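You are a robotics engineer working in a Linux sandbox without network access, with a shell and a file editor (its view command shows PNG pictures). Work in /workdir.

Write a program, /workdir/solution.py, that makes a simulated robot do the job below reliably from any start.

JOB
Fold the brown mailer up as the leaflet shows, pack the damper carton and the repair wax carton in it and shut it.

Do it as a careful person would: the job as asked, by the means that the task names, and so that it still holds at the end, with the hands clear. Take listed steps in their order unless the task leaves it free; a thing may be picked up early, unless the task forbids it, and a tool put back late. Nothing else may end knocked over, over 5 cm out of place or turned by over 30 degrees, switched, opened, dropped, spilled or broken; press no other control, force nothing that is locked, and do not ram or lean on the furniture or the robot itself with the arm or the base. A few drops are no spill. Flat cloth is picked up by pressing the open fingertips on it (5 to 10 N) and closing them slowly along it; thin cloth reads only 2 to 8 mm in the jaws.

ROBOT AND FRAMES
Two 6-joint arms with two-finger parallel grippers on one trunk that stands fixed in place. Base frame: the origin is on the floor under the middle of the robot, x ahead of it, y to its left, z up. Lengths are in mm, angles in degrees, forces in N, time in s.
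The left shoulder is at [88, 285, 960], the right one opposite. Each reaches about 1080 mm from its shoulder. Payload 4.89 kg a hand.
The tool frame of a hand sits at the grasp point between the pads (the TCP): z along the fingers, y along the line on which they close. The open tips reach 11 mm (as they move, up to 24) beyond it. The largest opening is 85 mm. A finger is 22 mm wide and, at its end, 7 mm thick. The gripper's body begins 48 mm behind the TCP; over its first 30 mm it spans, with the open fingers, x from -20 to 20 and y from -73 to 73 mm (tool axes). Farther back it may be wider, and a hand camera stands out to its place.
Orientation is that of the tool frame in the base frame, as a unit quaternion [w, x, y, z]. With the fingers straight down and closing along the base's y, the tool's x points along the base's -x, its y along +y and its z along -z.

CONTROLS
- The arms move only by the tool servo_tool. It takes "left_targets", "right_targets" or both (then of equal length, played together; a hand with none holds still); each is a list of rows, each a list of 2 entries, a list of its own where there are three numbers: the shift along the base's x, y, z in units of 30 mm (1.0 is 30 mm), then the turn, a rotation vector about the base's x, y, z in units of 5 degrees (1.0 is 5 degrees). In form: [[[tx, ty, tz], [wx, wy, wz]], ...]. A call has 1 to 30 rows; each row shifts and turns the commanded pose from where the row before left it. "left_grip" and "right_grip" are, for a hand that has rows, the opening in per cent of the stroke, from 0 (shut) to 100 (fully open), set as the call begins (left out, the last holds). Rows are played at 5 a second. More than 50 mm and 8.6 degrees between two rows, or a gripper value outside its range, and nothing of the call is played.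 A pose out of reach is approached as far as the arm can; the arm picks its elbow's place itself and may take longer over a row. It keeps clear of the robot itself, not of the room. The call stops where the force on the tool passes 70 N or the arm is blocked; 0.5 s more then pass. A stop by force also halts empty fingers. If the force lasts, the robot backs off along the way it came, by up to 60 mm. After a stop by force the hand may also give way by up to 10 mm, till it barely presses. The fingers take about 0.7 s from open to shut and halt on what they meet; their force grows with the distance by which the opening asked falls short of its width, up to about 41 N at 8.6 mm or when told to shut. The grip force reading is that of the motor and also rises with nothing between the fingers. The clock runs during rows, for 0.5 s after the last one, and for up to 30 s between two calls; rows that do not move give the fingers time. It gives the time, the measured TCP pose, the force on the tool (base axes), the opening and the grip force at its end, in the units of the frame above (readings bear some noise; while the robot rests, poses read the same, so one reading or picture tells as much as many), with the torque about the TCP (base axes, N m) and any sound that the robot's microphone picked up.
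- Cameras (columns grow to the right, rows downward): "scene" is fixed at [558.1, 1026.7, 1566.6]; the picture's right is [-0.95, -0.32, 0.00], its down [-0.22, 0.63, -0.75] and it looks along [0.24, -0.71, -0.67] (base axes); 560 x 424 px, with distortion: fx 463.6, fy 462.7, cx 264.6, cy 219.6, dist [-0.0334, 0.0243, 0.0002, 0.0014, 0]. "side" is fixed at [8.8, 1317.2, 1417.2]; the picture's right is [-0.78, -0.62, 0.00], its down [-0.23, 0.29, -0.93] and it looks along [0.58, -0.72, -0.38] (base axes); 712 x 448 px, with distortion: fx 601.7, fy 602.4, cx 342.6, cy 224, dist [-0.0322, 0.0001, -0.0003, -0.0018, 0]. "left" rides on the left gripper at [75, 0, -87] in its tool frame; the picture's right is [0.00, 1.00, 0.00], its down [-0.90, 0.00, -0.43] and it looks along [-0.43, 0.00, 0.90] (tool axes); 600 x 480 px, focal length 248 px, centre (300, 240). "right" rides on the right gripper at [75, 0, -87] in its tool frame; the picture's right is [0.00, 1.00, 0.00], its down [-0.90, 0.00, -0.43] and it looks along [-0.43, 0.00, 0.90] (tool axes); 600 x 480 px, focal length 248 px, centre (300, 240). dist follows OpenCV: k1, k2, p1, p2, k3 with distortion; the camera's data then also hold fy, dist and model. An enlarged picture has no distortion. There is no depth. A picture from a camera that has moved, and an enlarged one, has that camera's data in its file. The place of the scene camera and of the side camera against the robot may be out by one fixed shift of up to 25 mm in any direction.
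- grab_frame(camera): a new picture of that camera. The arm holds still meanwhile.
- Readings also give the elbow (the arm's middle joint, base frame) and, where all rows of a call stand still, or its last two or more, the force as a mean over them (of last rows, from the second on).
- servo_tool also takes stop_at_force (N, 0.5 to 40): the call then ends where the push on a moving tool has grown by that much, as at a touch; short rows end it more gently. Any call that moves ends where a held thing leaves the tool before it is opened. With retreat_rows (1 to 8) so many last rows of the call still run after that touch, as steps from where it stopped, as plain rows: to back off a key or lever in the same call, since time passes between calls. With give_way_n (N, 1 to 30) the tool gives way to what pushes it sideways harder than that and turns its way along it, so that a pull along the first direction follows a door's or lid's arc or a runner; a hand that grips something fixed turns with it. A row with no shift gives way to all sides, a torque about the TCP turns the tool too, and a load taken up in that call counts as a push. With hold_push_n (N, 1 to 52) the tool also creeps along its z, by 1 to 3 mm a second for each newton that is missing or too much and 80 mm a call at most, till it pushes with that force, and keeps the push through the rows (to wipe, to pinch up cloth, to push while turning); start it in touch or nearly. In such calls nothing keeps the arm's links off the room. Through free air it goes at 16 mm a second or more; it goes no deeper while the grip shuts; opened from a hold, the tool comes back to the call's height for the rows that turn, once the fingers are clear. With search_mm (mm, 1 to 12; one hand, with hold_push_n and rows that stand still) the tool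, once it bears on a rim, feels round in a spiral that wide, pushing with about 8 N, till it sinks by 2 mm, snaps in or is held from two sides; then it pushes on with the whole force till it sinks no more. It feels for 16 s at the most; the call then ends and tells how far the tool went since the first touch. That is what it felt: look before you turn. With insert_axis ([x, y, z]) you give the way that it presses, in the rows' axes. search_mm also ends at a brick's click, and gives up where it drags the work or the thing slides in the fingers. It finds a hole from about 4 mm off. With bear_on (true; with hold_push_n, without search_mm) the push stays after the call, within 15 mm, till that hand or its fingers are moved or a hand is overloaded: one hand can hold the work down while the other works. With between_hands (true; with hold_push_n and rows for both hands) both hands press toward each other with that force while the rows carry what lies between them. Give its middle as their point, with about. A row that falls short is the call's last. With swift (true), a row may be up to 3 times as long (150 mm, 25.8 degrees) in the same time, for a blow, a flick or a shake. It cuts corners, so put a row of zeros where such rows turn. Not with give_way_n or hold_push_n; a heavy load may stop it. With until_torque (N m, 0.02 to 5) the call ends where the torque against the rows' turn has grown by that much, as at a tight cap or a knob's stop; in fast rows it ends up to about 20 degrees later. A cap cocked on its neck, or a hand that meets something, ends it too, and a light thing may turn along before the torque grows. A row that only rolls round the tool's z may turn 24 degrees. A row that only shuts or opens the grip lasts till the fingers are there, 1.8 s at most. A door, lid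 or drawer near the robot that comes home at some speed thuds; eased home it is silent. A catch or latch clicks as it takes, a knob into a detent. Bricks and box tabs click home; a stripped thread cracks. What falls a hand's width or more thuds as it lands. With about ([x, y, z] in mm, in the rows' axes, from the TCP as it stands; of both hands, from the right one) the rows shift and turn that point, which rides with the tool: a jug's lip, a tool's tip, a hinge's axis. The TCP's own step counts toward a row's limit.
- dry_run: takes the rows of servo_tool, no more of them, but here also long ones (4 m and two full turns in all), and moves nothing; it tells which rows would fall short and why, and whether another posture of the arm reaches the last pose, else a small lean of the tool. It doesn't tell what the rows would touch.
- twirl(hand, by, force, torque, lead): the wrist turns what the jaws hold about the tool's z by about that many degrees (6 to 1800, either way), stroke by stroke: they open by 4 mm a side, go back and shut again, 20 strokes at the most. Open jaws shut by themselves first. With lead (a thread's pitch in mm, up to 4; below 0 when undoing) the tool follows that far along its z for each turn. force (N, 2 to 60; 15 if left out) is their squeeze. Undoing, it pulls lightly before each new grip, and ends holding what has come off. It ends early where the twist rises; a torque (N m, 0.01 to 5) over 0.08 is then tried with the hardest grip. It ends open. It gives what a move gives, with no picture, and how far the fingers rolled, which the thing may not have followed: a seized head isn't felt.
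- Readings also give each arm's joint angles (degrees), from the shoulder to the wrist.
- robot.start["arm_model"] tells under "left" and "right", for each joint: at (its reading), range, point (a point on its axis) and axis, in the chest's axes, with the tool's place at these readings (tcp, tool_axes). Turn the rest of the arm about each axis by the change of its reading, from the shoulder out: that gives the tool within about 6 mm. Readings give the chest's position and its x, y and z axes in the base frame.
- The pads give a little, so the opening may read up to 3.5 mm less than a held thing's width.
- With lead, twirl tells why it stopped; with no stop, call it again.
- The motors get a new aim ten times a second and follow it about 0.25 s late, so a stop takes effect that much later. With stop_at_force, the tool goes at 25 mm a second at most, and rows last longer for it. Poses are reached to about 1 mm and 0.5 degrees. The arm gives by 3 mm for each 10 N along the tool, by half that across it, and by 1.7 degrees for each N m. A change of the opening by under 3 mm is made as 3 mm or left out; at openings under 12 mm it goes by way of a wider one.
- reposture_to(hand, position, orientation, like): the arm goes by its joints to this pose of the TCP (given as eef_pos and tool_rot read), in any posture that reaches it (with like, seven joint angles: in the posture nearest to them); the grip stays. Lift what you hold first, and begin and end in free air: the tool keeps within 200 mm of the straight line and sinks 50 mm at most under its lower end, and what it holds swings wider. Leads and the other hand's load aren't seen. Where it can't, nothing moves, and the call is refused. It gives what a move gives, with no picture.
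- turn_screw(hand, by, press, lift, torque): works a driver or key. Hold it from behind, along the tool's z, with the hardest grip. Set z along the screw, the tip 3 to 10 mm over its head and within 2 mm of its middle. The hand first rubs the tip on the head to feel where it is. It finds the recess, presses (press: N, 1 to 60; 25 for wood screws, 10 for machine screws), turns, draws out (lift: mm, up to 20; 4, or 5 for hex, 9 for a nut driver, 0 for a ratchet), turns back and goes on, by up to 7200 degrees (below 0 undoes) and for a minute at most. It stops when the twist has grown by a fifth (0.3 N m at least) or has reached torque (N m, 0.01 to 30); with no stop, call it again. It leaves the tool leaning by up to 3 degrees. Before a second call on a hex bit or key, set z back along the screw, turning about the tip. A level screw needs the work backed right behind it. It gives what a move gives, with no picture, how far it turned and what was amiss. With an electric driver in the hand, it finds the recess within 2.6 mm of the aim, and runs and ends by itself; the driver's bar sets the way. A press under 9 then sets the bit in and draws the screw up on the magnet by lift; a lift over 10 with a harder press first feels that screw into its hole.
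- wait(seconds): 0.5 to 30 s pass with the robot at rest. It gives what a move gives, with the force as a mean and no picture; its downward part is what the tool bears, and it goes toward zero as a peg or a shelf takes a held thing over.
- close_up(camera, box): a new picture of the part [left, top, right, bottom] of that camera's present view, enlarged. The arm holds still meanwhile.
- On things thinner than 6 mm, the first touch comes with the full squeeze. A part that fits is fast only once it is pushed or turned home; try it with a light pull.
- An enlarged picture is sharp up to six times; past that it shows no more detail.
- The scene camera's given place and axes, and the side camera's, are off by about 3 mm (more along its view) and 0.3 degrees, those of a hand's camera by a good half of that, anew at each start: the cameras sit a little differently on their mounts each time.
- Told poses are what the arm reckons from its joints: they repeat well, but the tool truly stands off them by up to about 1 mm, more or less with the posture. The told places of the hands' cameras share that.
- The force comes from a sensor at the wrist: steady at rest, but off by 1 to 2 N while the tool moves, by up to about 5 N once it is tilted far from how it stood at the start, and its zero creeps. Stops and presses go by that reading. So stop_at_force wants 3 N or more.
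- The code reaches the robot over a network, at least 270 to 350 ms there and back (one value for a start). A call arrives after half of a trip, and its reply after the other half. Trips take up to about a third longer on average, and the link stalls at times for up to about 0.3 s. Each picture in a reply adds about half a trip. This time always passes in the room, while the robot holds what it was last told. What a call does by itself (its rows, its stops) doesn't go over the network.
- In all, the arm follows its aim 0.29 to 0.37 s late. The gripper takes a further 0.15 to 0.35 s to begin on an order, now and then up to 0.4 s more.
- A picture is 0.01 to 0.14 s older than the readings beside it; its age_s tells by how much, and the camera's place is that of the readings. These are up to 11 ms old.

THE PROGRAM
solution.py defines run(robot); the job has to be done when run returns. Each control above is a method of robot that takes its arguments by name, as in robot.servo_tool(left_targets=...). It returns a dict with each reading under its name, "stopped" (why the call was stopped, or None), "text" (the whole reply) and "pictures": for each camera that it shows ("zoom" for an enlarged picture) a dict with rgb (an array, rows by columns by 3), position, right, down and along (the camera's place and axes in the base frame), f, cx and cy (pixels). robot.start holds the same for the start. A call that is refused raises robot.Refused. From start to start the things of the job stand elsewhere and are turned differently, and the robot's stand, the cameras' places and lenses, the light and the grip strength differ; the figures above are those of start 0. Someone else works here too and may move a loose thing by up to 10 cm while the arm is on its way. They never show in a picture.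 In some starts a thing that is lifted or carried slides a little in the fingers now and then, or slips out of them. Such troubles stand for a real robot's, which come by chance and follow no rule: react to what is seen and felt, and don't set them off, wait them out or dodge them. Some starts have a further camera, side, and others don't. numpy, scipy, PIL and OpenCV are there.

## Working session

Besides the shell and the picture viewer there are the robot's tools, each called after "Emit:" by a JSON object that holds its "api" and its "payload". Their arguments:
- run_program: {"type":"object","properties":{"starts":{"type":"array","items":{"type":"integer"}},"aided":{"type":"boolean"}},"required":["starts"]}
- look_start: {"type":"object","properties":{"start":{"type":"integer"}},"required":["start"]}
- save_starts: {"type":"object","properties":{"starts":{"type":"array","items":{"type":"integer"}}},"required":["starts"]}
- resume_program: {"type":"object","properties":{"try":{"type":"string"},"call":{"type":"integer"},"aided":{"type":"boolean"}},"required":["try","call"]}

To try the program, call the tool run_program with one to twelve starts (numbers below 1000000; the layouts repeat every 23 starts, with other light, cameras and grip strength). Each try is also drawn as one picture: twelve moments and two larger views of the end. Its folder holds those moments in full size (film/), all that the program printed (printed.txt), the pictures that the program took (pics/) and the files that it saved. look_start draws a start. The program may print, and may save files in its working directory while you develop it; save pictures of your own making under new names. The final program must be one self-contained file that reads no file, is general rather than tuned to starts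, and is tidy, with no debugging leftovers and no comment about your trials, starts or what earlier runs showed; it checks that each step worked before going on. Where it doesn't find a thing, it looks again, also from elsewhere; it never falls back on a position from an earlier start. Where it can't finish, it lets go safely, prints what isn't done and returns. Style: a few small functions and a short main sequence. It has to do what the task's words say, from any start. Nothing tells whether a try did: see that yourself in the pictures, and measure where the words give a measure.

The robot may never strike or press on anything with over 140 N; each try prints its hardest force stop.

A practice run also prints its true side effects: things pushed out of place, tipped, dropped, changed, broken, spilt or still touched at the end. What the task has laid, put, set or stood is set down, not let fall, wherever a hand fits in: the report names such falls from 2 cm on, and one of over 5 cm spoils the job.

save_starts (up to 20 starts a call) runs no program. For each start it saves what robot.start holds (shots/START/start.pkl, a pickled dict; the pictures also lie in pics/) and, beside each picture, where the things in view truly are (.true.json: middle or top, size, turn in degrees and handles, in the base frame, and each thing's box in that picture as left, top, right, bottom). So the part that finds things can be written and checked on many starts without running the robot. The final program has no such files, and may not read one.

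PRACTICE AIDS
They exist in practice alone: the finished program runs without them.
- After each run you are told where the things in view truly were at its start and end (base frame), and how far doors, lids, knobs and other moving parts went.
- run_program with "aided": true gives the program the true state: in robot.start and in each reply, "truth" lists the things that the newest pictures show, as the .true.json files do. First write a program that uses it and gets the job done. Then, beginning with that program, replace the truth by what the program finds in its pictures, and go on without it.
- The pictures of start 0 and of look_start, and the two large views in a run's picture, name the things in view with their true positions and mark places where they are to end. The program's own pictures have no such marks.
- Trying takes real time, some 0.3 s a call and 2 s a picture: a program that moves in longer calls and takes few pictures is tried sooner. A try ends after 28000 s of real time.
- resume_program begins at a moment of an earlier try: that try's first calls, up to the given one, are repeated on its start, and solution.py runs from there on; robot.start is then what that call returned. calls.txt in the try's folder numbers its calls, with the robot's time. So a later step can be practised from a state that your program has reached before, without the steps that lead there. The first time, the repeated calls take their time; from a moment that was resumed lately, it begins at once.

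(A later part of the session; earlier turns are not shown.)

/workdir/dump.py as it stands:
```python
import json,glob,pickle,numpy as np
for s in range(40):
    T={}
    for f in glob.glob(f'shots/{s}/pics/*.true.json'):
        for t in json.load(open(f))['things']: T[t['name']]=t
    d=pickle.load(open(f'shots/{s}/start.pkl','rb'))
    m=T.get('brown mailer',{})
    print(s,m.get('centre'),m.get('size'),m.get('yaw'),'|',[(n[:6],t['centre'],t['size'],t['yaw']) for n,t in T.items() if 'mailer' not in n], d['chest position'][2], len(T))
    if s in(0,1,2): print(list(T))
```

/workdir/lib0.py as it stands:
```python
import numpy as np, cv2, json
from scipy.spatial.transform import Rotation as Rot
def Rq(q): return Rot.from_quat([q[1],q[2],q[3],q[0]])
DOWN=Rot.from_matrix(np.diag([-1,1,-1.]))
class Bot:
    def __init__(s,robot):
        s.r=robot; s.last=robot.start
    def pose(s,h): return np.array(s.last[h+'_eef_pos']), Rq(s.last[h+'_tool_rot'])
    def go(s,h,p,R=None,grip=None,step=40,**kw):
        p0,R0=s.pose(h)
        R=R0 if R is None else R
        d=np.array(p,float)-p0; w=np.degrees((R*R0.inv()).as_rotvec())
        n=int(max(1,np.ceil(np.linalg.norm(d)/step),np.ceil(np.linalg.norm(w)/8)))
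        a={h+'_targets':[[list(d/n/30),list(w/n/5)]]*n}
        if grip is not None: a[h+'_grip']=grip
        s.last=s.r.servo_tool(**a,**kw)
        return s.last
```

Emit:
{"api": "run_program", "payload": {"starts": [0], "aided": true}}

```text
start 0: the program ran to its end; ended at 10 s after 10 calls; force stops 0; side effects: none; picture: runs/003_start0/film.png
truly, at the start (base frame, mm): brown mailer middle [696.0, 297.0, 741.0], turned -98.0 degrees; damper carton middle [871.0, -158.0, 761.0], turned 136.0 degrees; brown mailer inside top [700.0, 296.0, 743.0], turned -98.0 degrees; repair wax carton middle [816.0, -216.0, 760.0], turned 136.0 degrees; brown mailer front wall middle [610.0, 310.0, 741.0], turned to 0.0 degrees (shut 90.0, open 0.0); brown mailer left front ear middle [627.0, 423.0, 741.0], turned to -0.0 degrees (shut 90.0, open 0.0); brown mailer right front ear middle [594.0, 196.0, 741.0], turned to -0.0 degrees (shut 90.0, open 0.0); brown mailer left outer wall middle [714.0, 421.0, 741.0], turned to -0.0 degrees (shut 90.0, open 0.0); brown mailer left wall top middle [720.0, 455.0, 741.0], turned to 0.0 degrees (shut 90.0, open 0.0); brown mailer left inner wall middle [724.0, 489.0, 741.0], turned to 0.0 degrees (shut 90.0, open 0.0); brown mailer right outer wall middle [678.0, 173.0, 741.0], turned to -0.0 degrees (shut 90.0, open 0.0); brown mailer back wall middle [784.0, 284.0, 741.0], turned to -0.0 degrees (shut 90.0, open 0.0); brown mailer right wall top middle [673.0, 139.0, 741.0], turned to 0.0 degrees (shut 90.0, open 0.0); brown mailer left back ear middle [799.0, 398.0, 741.0], turned to 0.0 degrees (shut 90.0, open 0.0); brown mailer right inner wall middle [668.0, 105.0, 741.0], turned to 0.0 degrees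 (shut 90.0, open 0.0); brown mailer right back ear middle [766.0, 171.0, 741.0], turned to 0.0 degrees (shut 90.0, open 0.0)
truly, at the end (base frame, mm): brown mailer middle [696.0, 297.0, 741.0], turned -98.0 degrees; damper carton middle [871.0, -158.0, 761.0], turned 136.0 degrees; brown mailer inside top [700.0, 296.0, 743.0], turned -98.0 degrees; repair wax carton middle [816.0, -216.0, 760.0], turned 136.0 degrees; brown mailer left inner wall middle [724.0, 489.0, 741.0], turned to 0.0 degrees (shut 90.0, open 0.0); brown mailer left wall top middle [720.0, 455.0, 741.0], turned to 0.0 degrees (shut 90.0, open 0.0); brown mailer left outer wall middle [714.0, 421.0, 741.0], turned to -0.0 degrees (shut 90.0, open 0.0); brown mailer left back ear middle [799.0, 398.0, 741.0], turned to 0.0 degrees (shut 90.0, open 0.0); brown mailer left front ear middle [627.0, 423.0, 741.0], turned to -0.0 degrees (shut 90.0, open 0.0); brown mailer left lid wing middle [885.0, 376.0, 741.0], turned to 0.0 degrees (shut 90.0, open 0.0); mailer leaflet middle [1072.0, 572.0, 873.0], turned -90.0 degrees; brown mailer back wall middle [784.0, 284.0, 741.0], turned to -0.0 degrees (shut 90.0, open 0.0); brown mailer front wall middle [610.0, 310.0, 741.0], turned to 0.0 degrees (shut 90.0, open 0.0); brown mailer lid middle [869.0, 272.0, 741.0], turned to -0.0 degrees (shut 90.0, open 0.0); brown mailer tuck flap middle [951.0, 260.0, 741.0], turned to -0.0 degrees (shut 90.0, open 0.0); brown mailer right back ear middle [766.0, 171.0, 741.0], turned to 0.0 degrees (shut 90.0, open 0.0)
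truly, parts that move: brown mailer front wall turns from 90 (shut) to 0 (open) degrees: 0 at the start, 0 to 0 on the way, 0 at the end; brown mailer left front ear turns from 90 (shut) to 0 (open) degrees: -0 at the start, -0 to -0 on the way, -0 at the end; brown mailer right front ear turns from 90 (shut) to 0 (open) degrees: -0 at the start, -0 to -0 on the way, -0 at the end; brown mailer left outer wall turns from 90 (shut) to 0 (open) degrees: -0 at the start, -0 to -0 on the way, -0 at the end; brown mailer left wall top turns from 90 (shut) to 0 (open) degrees: 0 at the start, 0 to 0 on the way, 0 at the end; brown mailer left inner wall turns from 90 (shut) to 0 (open) degrees: 0 at the start, 0 to 0 on the way, 0 at the end; brown mailer right outer wall turns from 90 (shut) to 0 (open) degrees: -0 at the start, -0 to -0 on the way, -0 at the end; brown mailer back wall turns from 90 (shut) to 0 (open) degrees: -0 at the start, -0 to -0 on the way, -0 at the end
, 36.0, 17.0], 'yaw': 136.0, 'tilt': 0, 'foot_top_z': [752.0, 769.0]}
{'name': 'brown mailer back wall', 'centre': [784.0, 284.0, 741.0], 'moves': 'turns', 'axis': [-0.14, -0.99, 0.0], 'pivot': [752.0, 289.0, 741.0], 'now': -0.0, 'shut_open': [90.0, 0.0]}
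{'name': 'brown mailer lid', 'centre': [869.0, 272.0, 741.0], 'moves': 'turns', 'axis': [-0.14, -0.99, 0.0], 'pivot': [815.0, 280.0, 741.0], 'now': -0.0, 'shut_open': [90.0, 0.0]}
{'name': 'brown mailer left back ear', 'centre': [799.0, 398.0, 741.0], 'handles': [[798.0, 418.0, 741.0]], 'moves': 'turns', 'axis': [0.99, -0.14, 0.0], 'pivot': [797.0, 373.0, 741.0], 'now': 0.0, 'shut_open': [90.0, 0.0]}
{'name': 'brown mailer left lid wing', 'centre': [885.0, 376.0, 741.0], 'handles': [[899.0, 397.0, 741.0]], 'moves': 'turns', 'axis': [0.99, -0.14, 0.0], 'pivot': [879.0, 353.0, 741.0], 'now': 0.0, 'shut_open': [90.0, 0.0]}
{'name': 'brown mailer right back ear', 'centre': [766.0, 171.0, 741.0], 'handles': [[759.0, 152.0, 741.0]], 'moves': 'turns', 'axis': [-0.99, 0.14, 0.0], 'pivot': [771.0, 195.0, 741.0], 'now': 0.0, 'shut_open': [90.0, 0.0]}
{'name': 'brown mailer right lid wing', 'centre': [854.0, 168.0, 741.0], 'handles': [[862.0, 143.0, 741.0]], 'moves': 'turns', 'axis': [-0.99, 0.14, 0.0], 'pivot': [856.0, 191.0, 741.0], 'now': 0.0, 'shut_open': [90.0, 0.0]}
{'name': 'brown mailer tuck flap', 'centre': [951.0, 260.0, 741.0], 'handles': [[971.0, 257.0, 741.0]], 'moves': 'turns', 'axis': [-0.14, -0.99, 0.0], 'pivot': [923.0, 264.0, 741.0], 'now': -0.0, 'shut_open': [90.0, 0.0]}
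{'name': 'brown mailer left outer wall', 'centre': [714.0, 421.0, 741.0], 'moves': 'turns', 'axis': [0.99, -0.14, 0.0], 'pivot': [710.0, 389.0, 741.0], 'now': -0.0, 'shut_open': [90.0, 0.0]}
{'name': 'brown mailer right outer wall', 'centre': [678.0, 173.0, 741.0], 'moves': 'turns', 'axis': [-0.99, 0.14, 0.0], 'pivot': [683.0, 205.0, 741.0], 'now': -0.0, 'shut_open': [90.0, 0.0]}
{'name': 'brown mailer left wall top', 'centre': [720.0, 455.0, 741.0], 'moves': 'turns', 'axis': [0.99, -0.14, 0.0], 'pivot': [719.0, 452.0, 741.0], 'now': 0.0, 'shut_open': [90.0, 0.0]}
{'name': 'brown mailer front wall', 'centre': [610.0, 310.0, 741.0], 'moves': 'turns', 'axis': [0.14, 0.99, 0.0], 'pivot': [641.0, 305.0, 741.0], 'now': 0.0, 'shut_open': [90.0, 0.0]}
{'name': 'brown mailer right wall top', 'centre': [673.0, 139.0, 741.0], 'moves': 'turns', 'axis': [-0.99, 0.14, 0.0], 'pivot': [674.0, 142.0, 741.0], 'now': 0.0, 'shut_open': [90.0, 0.0]}
```

```bash
cd /workdir; ls runs runs/003_start0 runs/003_start0/pics; cat runs/003_start0/calls.txt | cut -c1-300; grep -v "^{'name" runs/003_start0/printed.txt | head -40
```

```text
runs:
003_start0

runs/003_start0:
calls.txt
film
film.png
pics
printed.txt
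solution.py

runs/003_start0/pics:
000_left.json
000_left.png
000_right.json
000_right.png
000_scene.json
000_scene.png
000_side.json
000_side.png
001_zoom.json
001_zoom.png
002_zoom.json
002_zoom.png
004_left.json
004_left.png
007_left.json
007_left.png
008_zoom.json
008_zoom.png
010_left.json
010_left.png
011_zoom.json
011_zoom.png
1 0.2 s close_up
2 0.7 s close_up
3 3.2 s servo_tool
4 3.6 s grab_frame
5 5.7 s servo_tool
6 6.0 s grab_frame
7 6.6 s close_up
8 9.1 s servo_tool
9 9.4 s grab_frame
10 10.0 s close_up
dict_keys(['stopped', 'text', '1.63 times; it has an f, cx and cy of its own', 'truth', 'pictures'])
time: 3.2
left_eef_pos: [760.0, 290.3, 1000.4]
left_tool_rot: [-0.002, -0.001, 1.0, 0.0]
left_force: [-0.3, -0.1, 0.5]
left_moment: [-0.01, -0.04, -0.01]
left_width: 0.0
left_grasp_force: 32.4
left_joint angles: [-0.4, 30.7, 0.0, 71.5, 102.0, 90.0, -0.3]
left_elbow: [277.2, 413.9, 1325.9]
right_eef_pos: [416.9, -567.6, 1115.4]
right_tool_rot: [0.001, -0.001, 1.0, -0.001]
right_force: [0.0, 0.1, 0.0]
right_moment: [-0.01, -0.02, 0.0]
right_width: 85.2
right_grasp_force: 0.0
right_joint angles: [-42.7, -17.8, 0.0, 108.9, 91.2, 90.1, -42.8]
right_elbow: [-30.9, -327.0, 1365.0]
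left joints allow a turn about the tool's z of: [170.0, -170.0]
chest position: [-0.1, -0.0, 960.0]
chest axes: [[1.0, -0.0001, 0.0], [0.0001, 1.0, 0.0001], [0.0, -0.0001, 1.0]]
dict_keys(['stopped', 'text', 'time', 'left_eef_pos', 'left_tool_rot', 'left_force', 'left_moment', 'left_width', 'left_grasp_force', 'left_joint angles', 'left_elbow', 'right_eef_pos', 'right_tool_rot', 'right_force', 'right_moment', 'right_width', 'right_grasp_force', 'right_joint angles', 'right_elbow', "left joints allow a turn about the tool's z of", 'chest position', 'chest axes', 'truth', 'pictures']) dict_keys([])
```

View /workdir/runs/003_start0/pics/011_zoom.png

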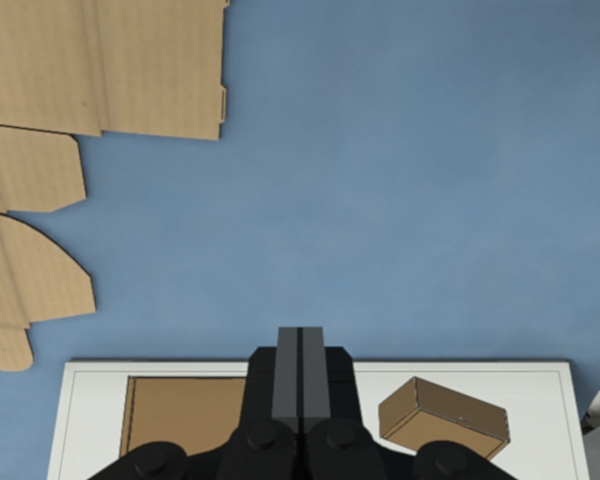

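View /workdir/runs/003_start0/pics/002_zoom.png

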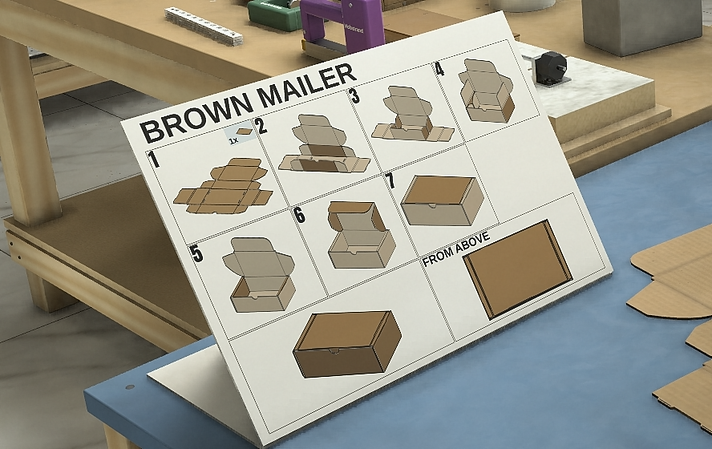

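View /workdir/runs/003_start0/pics/007_left.png

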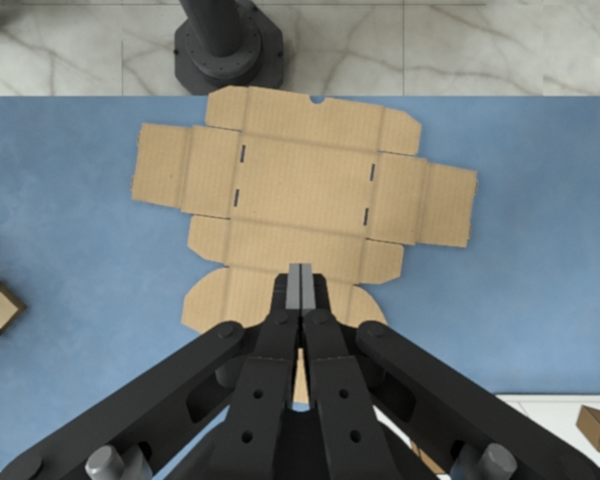

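View /workdir/runs/003_start0/pics/008_zoom.png

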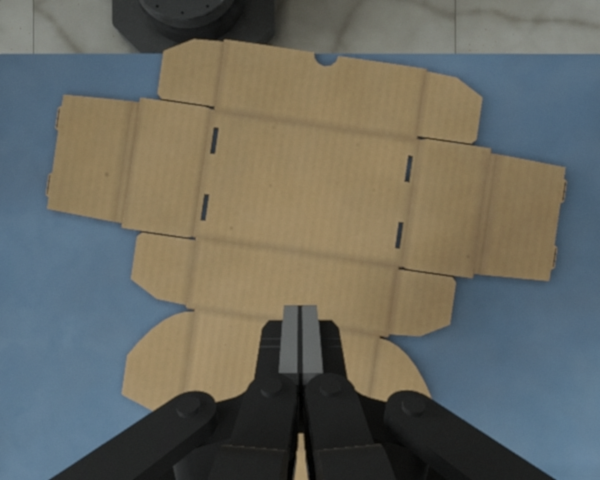

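```bash
cd /workdir; cat lib0.py > solution.py; cat >> solution.py <<'E'
def run(robot):
    b=Bot(robot)
    r=b.go('left',[900,572,900],Rot.from_euler('y',-85,degrees=True)*DOWN,grip=100,step=40) if False else None
    b.go('left',[700,572,1050],DOWN,grip=100)
    b.go('left',[900,572,1050],Rot.from_euler('y',-40,degrees=True)*DOWN,grip=100)
    r=robot.grab_frame(camera='left')
    for box in ([85,185,150,240],[130,180,195,235],[165,170,230,225],[100,225,165,280],[150,215,215,270]):
        robot.close_up(camera='side',box=box)
    b.go('left',[700,300,1050],DOWN,grip=100)
    b.go('left',[880,290,980],Rot.from_euler('y',25.5,degrees=True)*DOWN,grip=100)
    r=robot.grab_frame(camera='left')
    for box in ([150,80,300,200],[300,80,450,200],[150,170,300,290],[300,170,450,290],[225,240,375,360]):
        robot.close_up(camera='left',box=box)
    b.go('left',[980,270,980],Rot.from_euler('y',25.5,degrees=True)*DOWN,grip=100)
    r=robot.close_up(camera='left',box=[190,130,410,306])
    b.go('left',[600,0,1050],DOWN,grip=0)
    b.go('right',[500,-300,900],Rot.from_euler('x',65,degrees=True)*DOWN,grip=100)
    r=robot.grab_frame(camera='right')
    print(r['text'])
    r=robot.grab_frame(camera='side')
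    r=robot.grab_frame(camera='scene')
E
```

```text
(no output)
```

Emit:
{"api": "run_program", "payload": {"starts": [0]}}

```text
start 0: the program ran to its end; ended at 25 s after 23 calls; force stops 0; side effects: none; picture: runs/004_start0/film.png
truly, at the start (base frame, mm): brown mailer middle [696.0, 297.0, 741.0], turned -98.0 degrees; damper carton middle [871.0, -158.0, 761.0], turned 136.0 degrees; brown mailer inside top [700.0, 296.0, 743.0], turned -98.0 degrees; repair wax carton middle [816.0, -216.0, 760.0], turned 136.0 degrees; brown mailer front wall middle [610.0, 310.0, 741.0], turned to 0.0 degrees (shut 90.0, open 0.0); brown mailer left front ear middle [627.0, 423.0, 741.0], turned to -0.0 degrees (shut 90.0, open 0.0); brown mailer right front ear middle [594.0, 196.0, 741.0], turned to -0.0 degrees (shut 90.0, open 0.0); brown mailer left outer wall middle [714.0, 421.0, 741.0], turned to -0.0 degrees (shut 90.0, open 0.0); brown mailer left wall top middle [720.0, 455.0, 741.0], turned to 0.0 degrees (shut 90.0, open 0.0); brown mailer left inner wall middle [724.0, 489.0, 741.0], turned to 0.0 degrees (shut 90.0, open 0.0); brown mailer right outer wall middle [678.0, 173.0, 741.0], turned to -0.0 degrees (shut 90.0, open 0.0); brown mailer back wall middle [784.0, 284.0, 741.0], turned to -0.0 degrees (shut 90.0, open 0.0); brown mailer right wall top middle [673.0, 139.0, 741.0], turned to 0.0 degrees (shut 90.0, open 0.0); brown mailer left back ear middle [799.0, 398.0, 741.0], turned to 0.0 degrees (shut 90.0, open 0.0); brown mailer right inner wall middle [668.0, 105.0, 741.0], turned to 0.0 degrees (shut 90.0, open 0.0); brown mailer right back ear middle [766.0, 171.0, 741.0], turned to 0.0 degrees (shut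 90.0, open 0.0)
truly, at the end (base frame, mm): brown mailer middle [696.0, 297.0, 741.0], turned -98.0 degrees; damper carton middle [871.0, -158.0, 761.0], turned 136.0 degrees; brown mailer inside top [700.0, 296.0, 743.0], turned -98.0 degrees; repair wax carton middle [816.0, -216.0, 760.0], turned 136.0 degrees; brown mailer right inner wall middle [668.0, 105.0, 741.0], turned to 0.0 degrees (shut 90.0, open 0.0); brown mailer right wall top middle [673.0, 139.0, 741.0], turned to 0.0 degrees (shut 90.0, open 0.0); brown mailer right outer wall middle [678.0, 173.0, 741.0], turned to -0.0 degrees (shut 90.0, open 0.0); brown mailer right front ear middle [594.0, 196.0, 741.0], turned to -0.0 degrees (shut 90.0, open 0.0); brown mailer right back ear middle [766.0, 171.0, 741.0], turned to 0.0 degrees (shut 90.0, open 0.0); spares board middle [849.0, -181.0, 746.0], turned 136.0 degrees; brown mailer right lid wing middle [854.0, 168.0, 741.0], turned to 0.0 degrees (shut 90.0, open 0.0); brown mailer front wall middle [610.0, 310.0, 741.0], turned to 0.0 degrees (shut 90.0, open 0.0)
truly, parts that move: brown mailer front wall turns from 90 (shut) to 0 (open) degrees: 0 at the start, 0 to 0 on the way, 0 at the end; brown mailer left front ear turns from 90 (shut) to 0 (open) degrees: -0 at the start, -0 to -0 on the way, -0 at the end; brown mailer right front ear turns from 90 (shut) to 0 (open) degrees: -0 at the start, -0 to -0 on the way, -0 at the end; brown mailer left outer wall turns from 90 (shut) to 0 (open) degrees: -0 at the start, -0 to -0 on the way, -0 at the end; brown mailer left wall top turns from 90 (shut) to 0 (open) degrees: 0 at the start, 0 to 0 on the way, 0 at the end; brown mailer left inner wall turns from 90 (shut) to 0 (open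) degrees: 0 at the start, 0 to 0 on the way, 0 at the end; brown mailer right outer wall turns from 90 (shut) to 0 (open) degrees: -0 at the start, -0 to -0 on the way, -0 at the end; brown mailer back wall turns from 90 (shut) to 0 (open) degrees: -0 at the start, -0 to -0 on the way, -0 at the end
taken
```

```bash
cd /workdir; ls runs/004_start0/pics/*.png; cat > mont.py <<'E'
import sys
from PIL import Image
out=sys.argv[1]; nc=int(sys.argv[2]); w=int(sys.argv[3]); fs=sys.argv[4:]
ims=[Image.open(f).convert('RGB') for f in fs]
ims=[i.resize((w,int(i.height*w/i.width)),Image.LANCZOS) for i in ims]
h=max(i.height for i in ims)
W=Image.new('RGB',(w*nc,h*((len(ims)+nc-1)//nc)))
for k,i in enumerate(ims): W.paste(i,(w*(k%nc),h*(k//nc)))
W.save(out)
E
P=runs/004_start0/pics; python3 mont.py m.png 3 600 $(ls $P/*.png | sed -n 5,10p)
```

```text
runs/004_start0/pics/000_left.png
runs/004_start0/pics/000_right.png
runs/004_start0/pics/000_scene.png
runs/004_start0/pics/000_side.png
runs/004_start0/pics/003_left.png
runs/004_start0/pics/004_zoom.png
runs/004_start0/pics/006_zoom.png
runs/004_start0/pics/007_zoom.png
runs/004_start0/pics/008_zoom.png
runs/004_start0/pics/009_zoom.png
runs/004_start0/pics/013_left.png
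runs/004_start0/pics/014_zoom.png
runs/004_start0/pics/015_zoom.png
runs/004_start0/pics/016_zoom.png
runs/004_start0/pics/017_zoom.png
runs/004_start0/pics/018_zoom.png
runs/004_start0/pics/021_zoom.png
runs/004_start0/pics/025_right.png
runs/004_start0/pics/026_side.png
runs/004_start0/pics/027_scene.png
```

View /workdir/m.png

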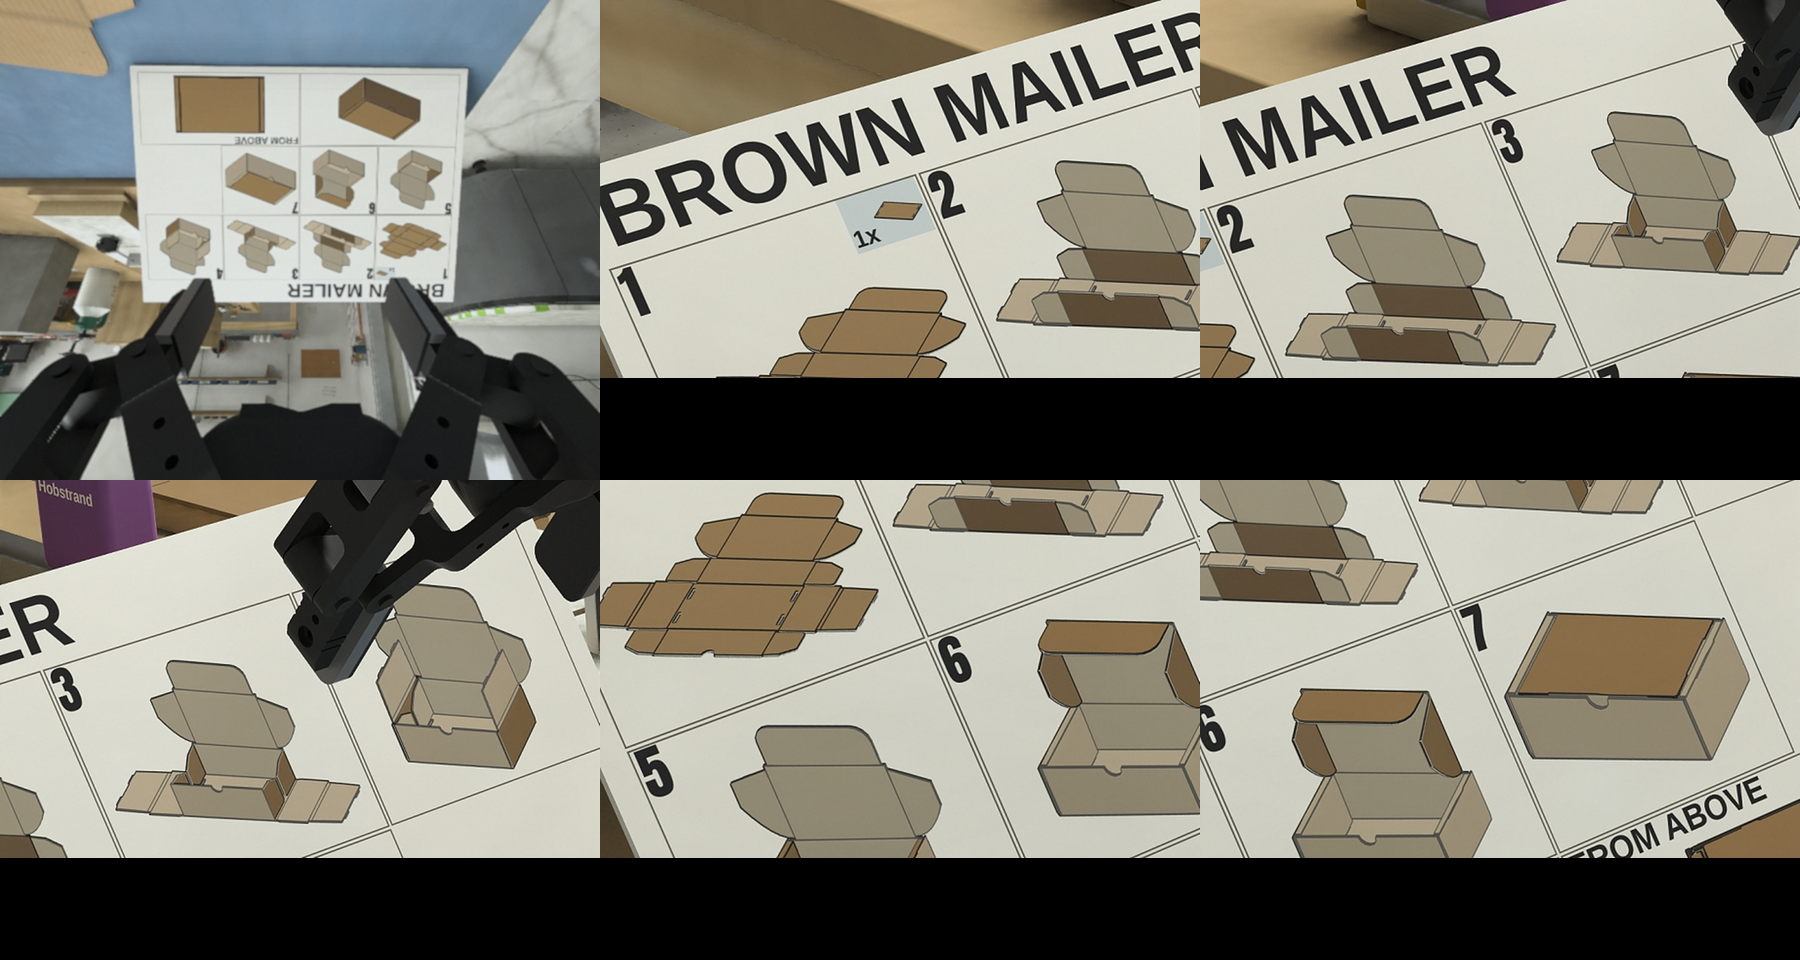

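```bash
cd /workdir; cat > rect.py <<'E'
import numpy as np, cv2, json
def load(f):
    c=json.load(open(f[:-4]+'.json')); c={k:(np.array(v) if isinstance(v,list) else v) for k,v in c.items()}
    c['rgb']=cv2.imread(f)[:,:,::-1].copy(); return c
def proj(c,P):
    d=np.asarray(P,float)-c['position']; z=d@c['along']; x=d@c['right']/z; y=d@c['down']/z
    if 'dist' in c:
        k1,k2,p1,p2,k3=c['dist']; r=x*x+y*y; g=1+k1*r+k2*r*r+k3*r**3
        x,y=x*g+2*p1*x*y+p2*(r+2*x*x), y*g+p1*(r+2*y*y)+2*p2*x*y
    return np.stack([c['f']*x+c['cx'],c.get('fy',c['f'])*y+c['cy']],-1)
def rect(c,o,yaw,ur,vr,s,z):
    a=np.radians(yaw); U=np.array([np.cos(a),np.sin(a),0]); V=np.array([-np.sin(a),np.cos(a),0])
    u,v=np.meshgrid(np.arange(ur[0],ur[1],1/s),np.arange(vr[1],vr[0],-1/s))
    P=np.array([o[0],o[1],z])+u[...,None]*U+v[...,None]*V
    p=(proj(c,P)-0.5).astype(np.float32)
    return cv2.remap(c['rgb'],p[...,0],p[...,1],cv2.INTER_CUBIC)
def grid(im,ur,vr,s,st=20):
    im=im.copy()
    for u in range(int(np.ceil(ur[0]/st))*st,ur[1],st):
        x=int((u-ur[0])*s); cv2.putText(im,str(u),(x-10,12),0,.4,(255,255,0))
        for v in range(int(np.ceil(vr[0]/10))*10,vr[1],10):
            for uu in (0,10): cv2.circle(im,(x+int(uu*s),int((vr[1]-v)*s)),1,(255,0,0),-1)
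    for v in range(int(np.ceil(vr[0]/st))*st,vr[1],st): cv2.putText(im,str(v),(0,int((vr[1]-v)*s)+4),0,.4,(255,255,0))
    return im
E
python3 -c "
from rect import *
P='runs/004_start0/pics/'
ur=(-240,240);vr=(-130,300);s=3.5
out=None
for f in ['013_left','021_zoom','014_zoom','015_zoom','016_zoom','017_zoom','018_zoom']:
    c=load(P+f+'.png'); im=rect(c,(696,297),-98.3,ur,vr,s,743)
    m=cv2.erode((im.sum(2)>150).astype(np.uint8),np.ones((5,5)))>0
    out=im if out is None else np.where(m[...,None],im,out)
cv2.imwrite('m.png',grid(out,ur,vr,s)[:,:,::-1])
"
```

```text
(no output)
```

View /workdir/m.png

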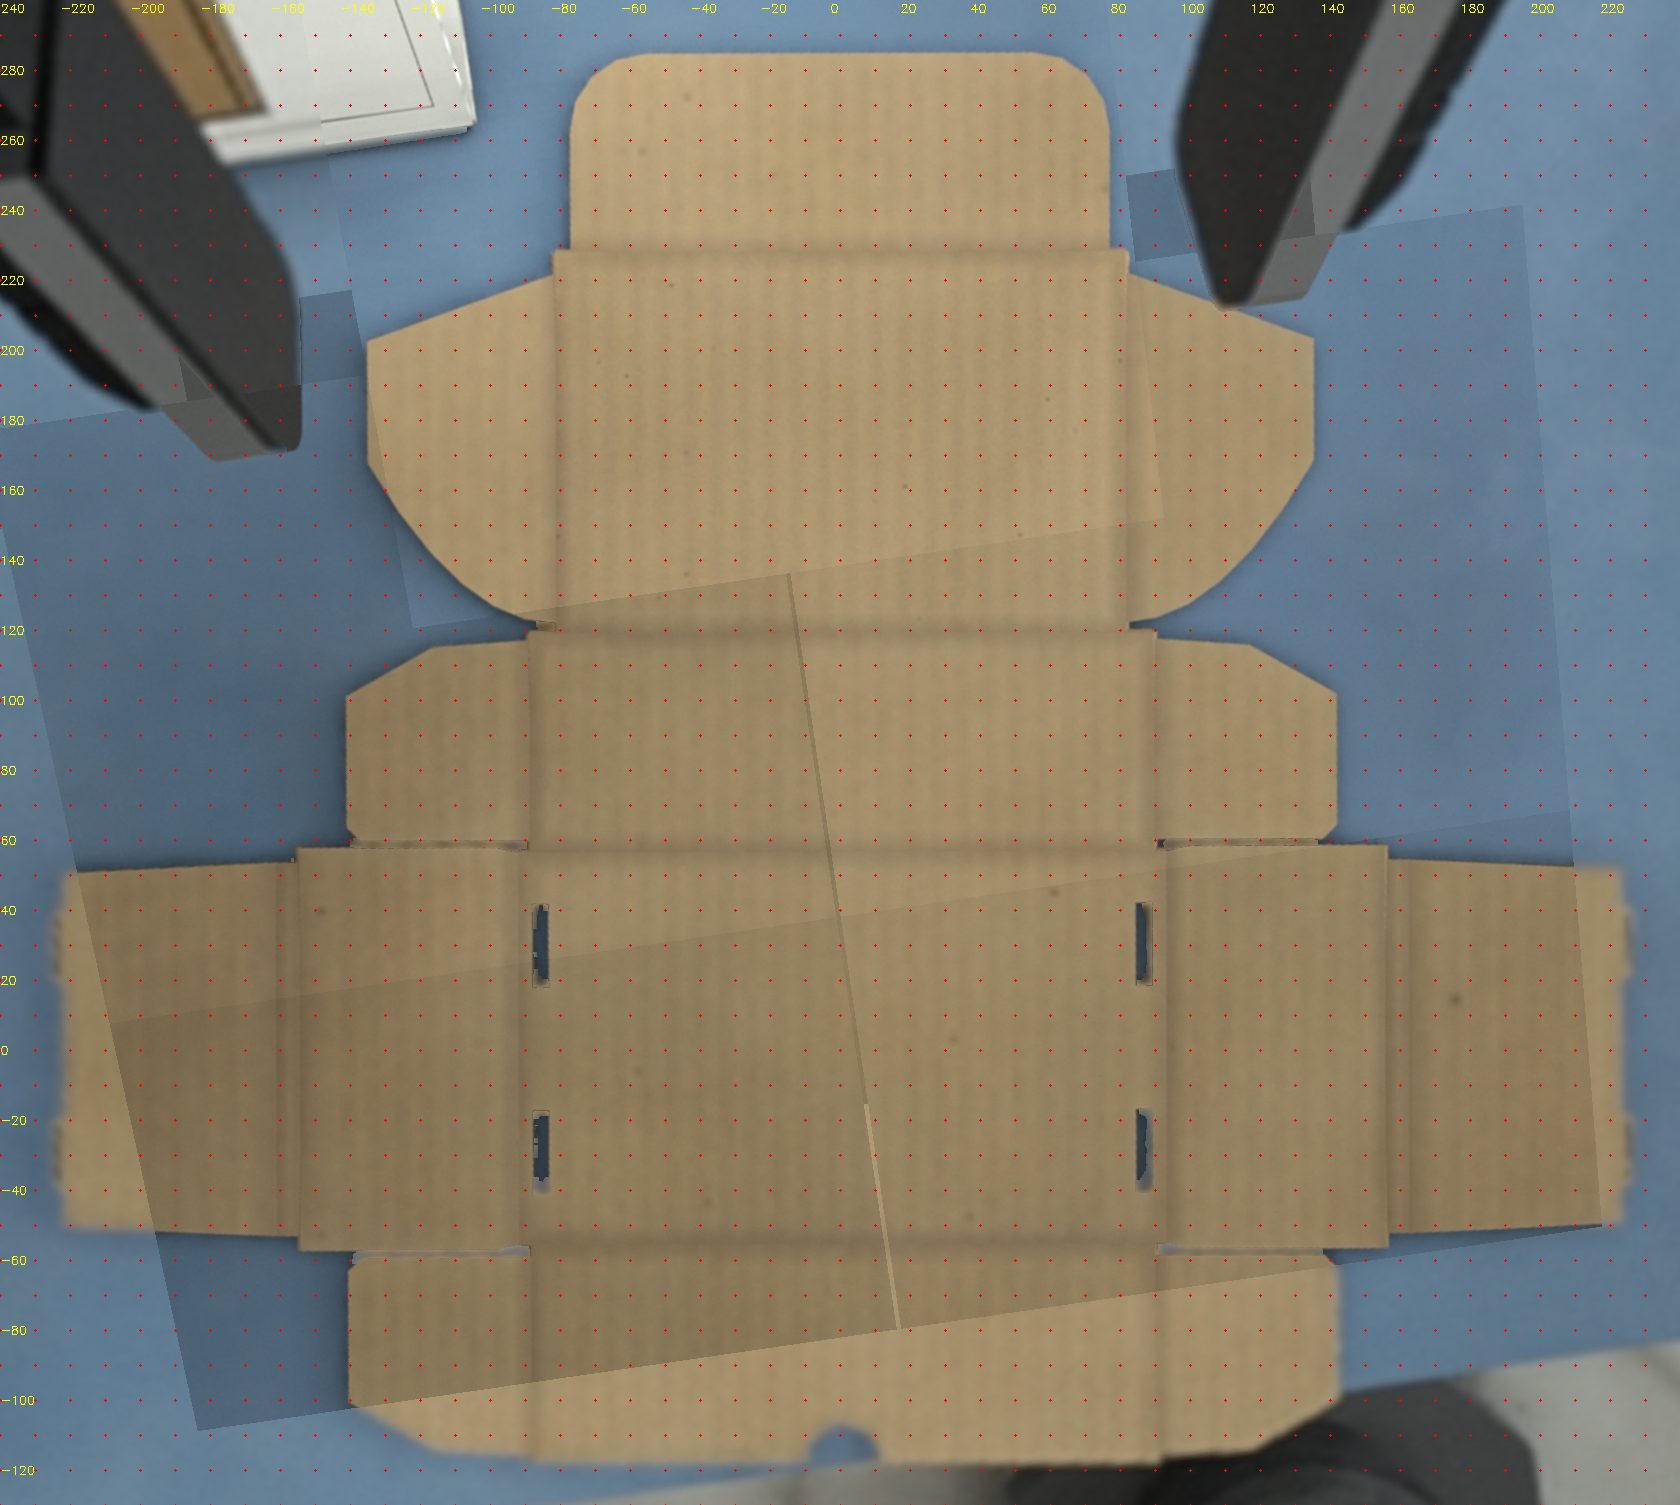

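```bash
cd /workdir
cat > lib1.py <<'E'
import numpy as np, cv2, json
from scipy.spatial.transform import Rotation as Rot, Slerp
A=lambda *a: np.array(a,float)
def Rq(q): return Rot.from_quat([q[1],q[2],q[3],q[0]])
def unit(v): v=np.asarray(v,float); return v/np.linalg.norm(v)
def ori(z,x):
    z=unit(z); x=np.asarray(x,float); x=unit(x-z*(x@z)); return Rot.from_matrix(np.c_[x,np.cross(z,x),z])
def rot(ax,a): return Rot.from_euler(ax,a,degrees=True)
def sc(a): return np.sin(np.radians(a)),np.cos(np.radians(a))
TIP=24.
class Bot:
    def __init__(s,robot):
        s.r=robot; s.last=robot.start; s.cmd={h:s.pose(h) for h in('left','right')}
        s.o=A(0,0,0); s.M=Rot.identity(); s.T={}
        s.note(robot.start)
    def note(s,r):
        for t in r.get('truth',[]) or []: s.T[t['name'].replace('brown mailer ','')]=t
    def pose(s,h): return np.array(s.last[h+'_eef_pos']), Rq(s.last[h+'_tool_rot'])
    def frame_truth(s):
        T=s.T; c=T['brown mailer']['centre']; s.o=A(c[0],c[1],740); s.M=rot('z',T['brown mailer']['yaw'])
    def W(s,tip,R):
        R=s.M*R; return s.o+s.M.apply(tip)-R.apply([0,0,TIP]),R
    def tip(s,h,cmd=False):
        p,R=s.cmd[h] if cmd else s.pose(h)
        return s.M.inv().apply(p+R.apply([0,0,TIP])-s.o)
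    def R(s,h): return s.M.inv()*s.cmd[h][1]
    def F(s,h): return s.M.inv().apply(s.last[h+'_force'])
    def go(s,left=None,right=None,step=40,turn=8,lg=None,rg=None,**kw):
        """left/right: lists of (tip,R) in the mailer frame (equal length)"""
        P={h:[s.W(*w) for w in (ws if isinstance(ws,list) else [ws])] for h,ws in(('left',left),('right',right)) if ws is not None}
        rows={h:[] for h in P}; cur={h:s.cmd[h] for h in P}
        for k in range(max(len(v) for v in P.values())):
            tg={h:P[h][min(k,len(P[h])-1)] for h in P}; n=1
            for h in P:
                a=np.degrees((tg[h][1]*cur[h][1].inv()).magnitude())
                n=max(n,int(np.ceil(np.linalg.norm(tg[h][0]-cur[h][0])/step-1e-6)),int(np.ceil(a/turn-1e-6)))
            for h in P:
                (p0,R0),(p1,R1)=cur[h],tg[h]; w=(R1*R0.inv()).as_rotvec()
                t0=p0+R0.apply([0,0,TIP]); t1=p1+R1.apply([0,0,TIP])
                for i in range(1,n+1):
                    R=Rot.from_rotvec(w*i/n)*R0
                    rows[h].append((t0+(t1-t0)*i/n-R.apply([0,0,TIP]),R))
                cur[h]=tg[h]
        N=len(next(iter(rows.values())))
        for i in range(0,N,30):
            a={}
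            for h in rows:
                out=[]
                for p,R in rows[h][i:i+30]:
                    p0,R0=s.cmd[h]; out.append([list((p-p0)/30),list(np.degrees((R*R0.inv()).as_rotvec())/5)]); s.cmd[h]=(p,R)
                a[h+'_targets']=out
            if lg is not None: a['left_grip']=lg
            if rg is not None: a['right_grip']=rg
            s.last=s.r.servo_tool(**a,**kw); s.note(s.last)
            if s.last['stopped']:
                print('STOP',s.last['stopped'])
                for h in rows: s.cmd[h]=s.pose(h)
                break
        return s.last
    def wait(s,t=0.5): s.last=s.r.wait(seconds=t); s.note(s.last)
    def look(s,c):
        r=s.r.grab_frame(camera=c); s.note(r); return r['pictures'][c]
    def show(s,tag,*parts):
        f=lambda v:'('+' '.join('%.1f'%x for x in v)+')'
        print(tag,'L',f(s.tip('left')),'F',f(s.F('left')),'R',f(s.tip('right')),'F',f(s.F('right')),{p:s.T[p].get('now') for p in parts if p in s.T})
E
cat lib1.py > solution.py; cat >> solution.py <<'E'
def run(robot):
    b=Bot(robot); b.frame_truth()
    s,c=sc(25)
    RL=ori([s*.7,-s*.7,-c],[-1,1,0]); RR=ori([0,0,-1],[0,-1,0])
    RL=ori([s,0,-c],[-1,0,0])
    b.go((A(-40,30,150),RL),(A(50,-130,150),RR),lg=0,rg=0)
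    print(b.last['text'])
    b.look('scene')
    b.go((A(-40,30,20),RL),(A(50,-130,20),RR))
    b.show('above')
    b.go(left=(A(-40,30,-5),RL),stop_at_force=8); b.show('L touch'); print(b.last['text'])
    b.wait(); b.show('w')
    b.go(right=(A(50,-130,-5),RR),stop_at_force=4); b.show('R touch')
    b.wait(); b.show('w')
    b.go(right=(b.tip('right',1),RR)); b.show('zero row')
    b.go(right=(b.tip('right',1)+[0,0,1],RR)); b.show('up 1')
    b.go(right=(b.tip('right',1)+[0,0,1],RR)); b.show('up 1')
    b.go(right=(b.tip('right',1)+[0,0,1],RR)); b.show('up 1')
E
```

```text
(no output)
```

Emit:
{"api": "run_program", "payload": {"starts": [9], "aided": true}}

```text
start 9: the program ran to its end; ended at 21 s after 11 calls; force stops 0; side effects: sm mailer is still touched; picture: runs/005_start9/film.png
truly, at the start (base frame, mm): brown mailer middle [709.0, 235.0, 741.0], turned -90.0 degrees; damper carton middle [816.0, -109.0, 761.0], turned 84.0 degrees; brown mailer inside top [713.0, 235.0, 743.0], turned -90.0 degrees; repair wax carton middle [737.0, -101.0, 760.0], turned 84.0 degrees; brown mailer left front ear middle [622.0, 350.0, 741.0], turned to -0.0 degrees (shut 90.0, open 0.0); brown mailer front wall middle [621.0, 235.0, 741.0], turned to 0.0 degrees (shut 90.0, open 0.0); brown mailer left outer wall middle [708.0, 360.0, 741.0], turned to -0.0 degrees (shut 90.0, open 0.0); brown mailer left wall top middle [708.0, 395.0, 741.0], turned to 0.0 degrees (shut 90.0, open 0.0); brown mailer left inner wall middle [708.0, 429.0, 741.0], turned to 0.0 degrees (shut 90.0, open 0.0); brown mailer right front ear middle [622.0, 120.0, 741.0], turned to -0.0 degrees (shut 90.0, open 0.0); brown mailer left back ear middle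 [795.0, 350.0, 741.0], turned to 0.0 degrees (shut 90.0, open 0.0); brown mailer back wall middle [797.0, 235.0, 741.0], turned to -0.0 degrees (shut 90.0, open 0.0); brown mailer right outer wall middle [709.0, 110.0, 741.0], turned to -0.0 degrees (shut 90.0, open 0.0); brown mailer right wall top middle [709.0, 75.0, 741.0], turned to 0.0 degrees (shut 90.0, open 0.0); brown mailer right back ear middle [796.0, 120.0, 741.0], turned to 0.0 degrees (shut 90.0, open 0.0); brown mailer right inner wall middle [709.0, 41.0, 741.0], turned to 0.0 degrees (shut 90.0, open 0.0)
truly, at the end (base frame, mm): brown mailer middle [709.0, 235.0, 741.0], turned -90.0 degrees; damper carton middle [816.0, -109.0, 761.0], turned 84.0 degrees; brown mailer inside top [713.0, 235.0, 743.0], turned -90.0 degrees; repair wax carton middle [737.0, -101.0, 760.0], turned 84.0 degrees; brown mailer front wall middle [621.0, 235.0, 742.0], turned to 0.0 degrees (shut 90.0, open 0.0); brown mailer back wall middle [797.0, 235.0, 741.0], turned to -0.0 degrees (shut 90.0, open 0.0); brown mailer right front ear middle [622.0, 120.0, 742.0], turned to -0.0 degrees (shut 90.0, open 0.0); brown mailer left outer wall middle [709.0, 360.0, 742.0], turned to 0.0 degrees (shut 90.0, open 0.0); brown mailer left back ear middle [795.0, 350.0, 742.0], turned to 0.0 degrees (shut 90.0, open 0.0); brown mailer left wall top middle [709.0, 395.0, 742.0], turned to -0.0 degrees (shut 90.0, open 0.0); brown mailer left front ear middle [622.0, 350.0, 742.0], turned to 0.0 degrees (shut 90.0, open 0.0); brown mailer left inner wall middle [709.0, 429.0, 742.0], turned to -0.0 degrees (shut 90.0, open 0.0); brown mailer right outer wall middle [709.0, 110.0, 741.0], turned to -0.0 degrees (shut 90.0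, open 0.0); brown mailer lid middle [883.0, 235.0, 741.0], turned to 0.0 degrees (shut 90.0, open 0.0); brown mailer left lid wing middle [883.0, 341.0, 742.0], turned to 0.0 degrees (shut 90.0, open 0.0); brown mailer right wall top middle [709.0, 75.0, 741.0], turned to 0.0 degrees (shut 90.0, open 0.0)
truly, parts that move: brown mailer left front ear turns from 90 (shut) to 0 (open) degrees: -0 at the start, -0 to -0 on the way, 0 at the end; brown mailer front wall turns from 90 (shut) to 0 (open) degrees: 0 at the start, 0 to 0 on the way, 0 at the end; brown mailer left outer wall turns from 90 (shut) to 0 (open) degrees: -0 at the start, -0 to -0 on the way, 0 at the end; brown mailer left wall top turns from 90 (shut) to 0 (open) degrees: 0 at the start, 0 to 0 on the way, -0 at the end; brown mailer left inner wall turns from 90 (shut) to 0 (open) degrees: 0 at the start, 0 to 0 on the way, -0 at the end; brown mailer right front ear turns from 90 (shut) to 0 (open) degrees: -0 at the start, -0 to -0 on the way, -0 at the end; brown mailer left back ear turns from 90 (shut) to 0 (open) degrees: 0 at the start, 0 to 0 on the way, 0 at the end; brown mailer back wall turns from 90 (shut) to 0 (open) degrees: -0 at the start, -0 to -0 on the way, -0 at the end
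1, 1322.9]
right_eef_pos: [578.4, 184.9, 914.7]
right_tool_rot: [-0.001, 0.001, 1.0, -0.001]
right_force: [-0.5, 0.1, 0.0]
right_moment: [-0.01, -0.08, -0.02]
right_width: 0.0
right_grasp_force: 31.9
right_joint angles: [39.7, 46.1, 0.0, 58.3, 104.2, 90.1, 39.9]
right_elbow: [291.0, -219.0, 1254.9]
left joints allow a turn about the tool's z of: [70.0, -270.0]
right joints allow a turn about the tool's z of: [130.0, -210.0]
chest position: [-0.1, -0.0, 959.9]
chest axes: [[1.0, 0.0, 0.0], [0.0, 1.0, 0.0], [0.0, 0.0, 1.0]]
above L (-39.6 30.1 20.3) F (-0.3 0.1 0.3) R (49.9 -130.1 20.8) F (0.1 -0.2 0.3) {}
STOP stopped in row 1 (left hand): the force on the tool changed by as much as was asked; the commanded pose now lies on the row's line, as far along as the tool got
L touch L (-39.8 30.6 7.5) F (-0.4 0.9 1.4) R (50.0 -130.3 21.0) F (0.1 0.3 0.2) {}
time: 10.1
left_eef_pos: [739.5, 284.9, 769.3]
left_tool_rot: [0.154, 0.69, 0.691, -0.152]
left_force: [0.9, 0.4, 1.4]
left_moment: [0.0, 0.05, -0.01]
left_width: 0.0
left_grasp_force: 35.0
left_joint angles: [-8.6, 42.8, 0.0, 92.1, 131.0, 65.3, -99.3]
left_elbow: [346.9, 455.8, 1271.9]
right_eef_pos: [578.7, 185.1, 785.0]
right_tool_rot: [-0.001, 0.001, 1.0, -0.002]
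right_force: [0.3, -0.1, 0.2]
right_moment: [0.04, 0.04, 0.01]
right_width: 0.0
right_grasp_force: 31.9
right_joint angles: [39.7, 53.4, 0.0, 64.9, 118.2, 90.1, 39.9]
right_elbow: [318.0, -195.9, 1213.0]
left joints allow a turn about the tool's z of: [70.0, -270.0]
chest position: [-0.1, -0.0, 959.9]
chest axes: [[1.0, 0.0, 0.0], [0.0, 1.0, 0.0], [0.0, 0.0, 1.0]]
stopped in row 1 (left hand): the force on the tool changed by as much as was asked; the commanded pose now lies on the row's line, as far along as the tool got
w L (-39.7 30.5 7.5) F (-0.6 0.4 1.0) R (50.0 -130.3 21.0) F (0.1 -0.0 0.2) {}
STOP stopped in row 1 (right hand): the force on the tool changed by as much as was asked; the commanded pose now lies on the row's line, as far along as the tool got
R touch L (-39.6 30.3 7.5) F (-0.3 -0.1 0.8) R (49.9 -130.2 -0.2) F (-0.0 -0.2 1.2) {}
w L (-39.6 30.3 7.5) F (-0.2 0.0 0.9) R (49.9 -130.2 -0.2) F (-0.2 0.0 0.7) {}
zero row L (-39.6 30.3 7.5) F (-0.4 0.0 0.9) R (49.9 -130.3 -0.2) F (0.1 -0.1 0.9) {}
up 1 L (-39.6 30.3 7.5) F (-0.3 0.0 0.9) R (49.9 -130.3 -0.2) F (0.0 0.1 0.7) {}
up 1 L (-39.7 30.4 7.5) F (-0.3 0.0 0.9) R (49.2 -131.2 1.1) F (0.3 0.2 0.4) {}
up 1 L (-39.7 30.4 7.5) F (-0.2 0.3 0.7) R (49.1 -131.0 2.3) F (0.2 -0.0 0.1) {}
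```

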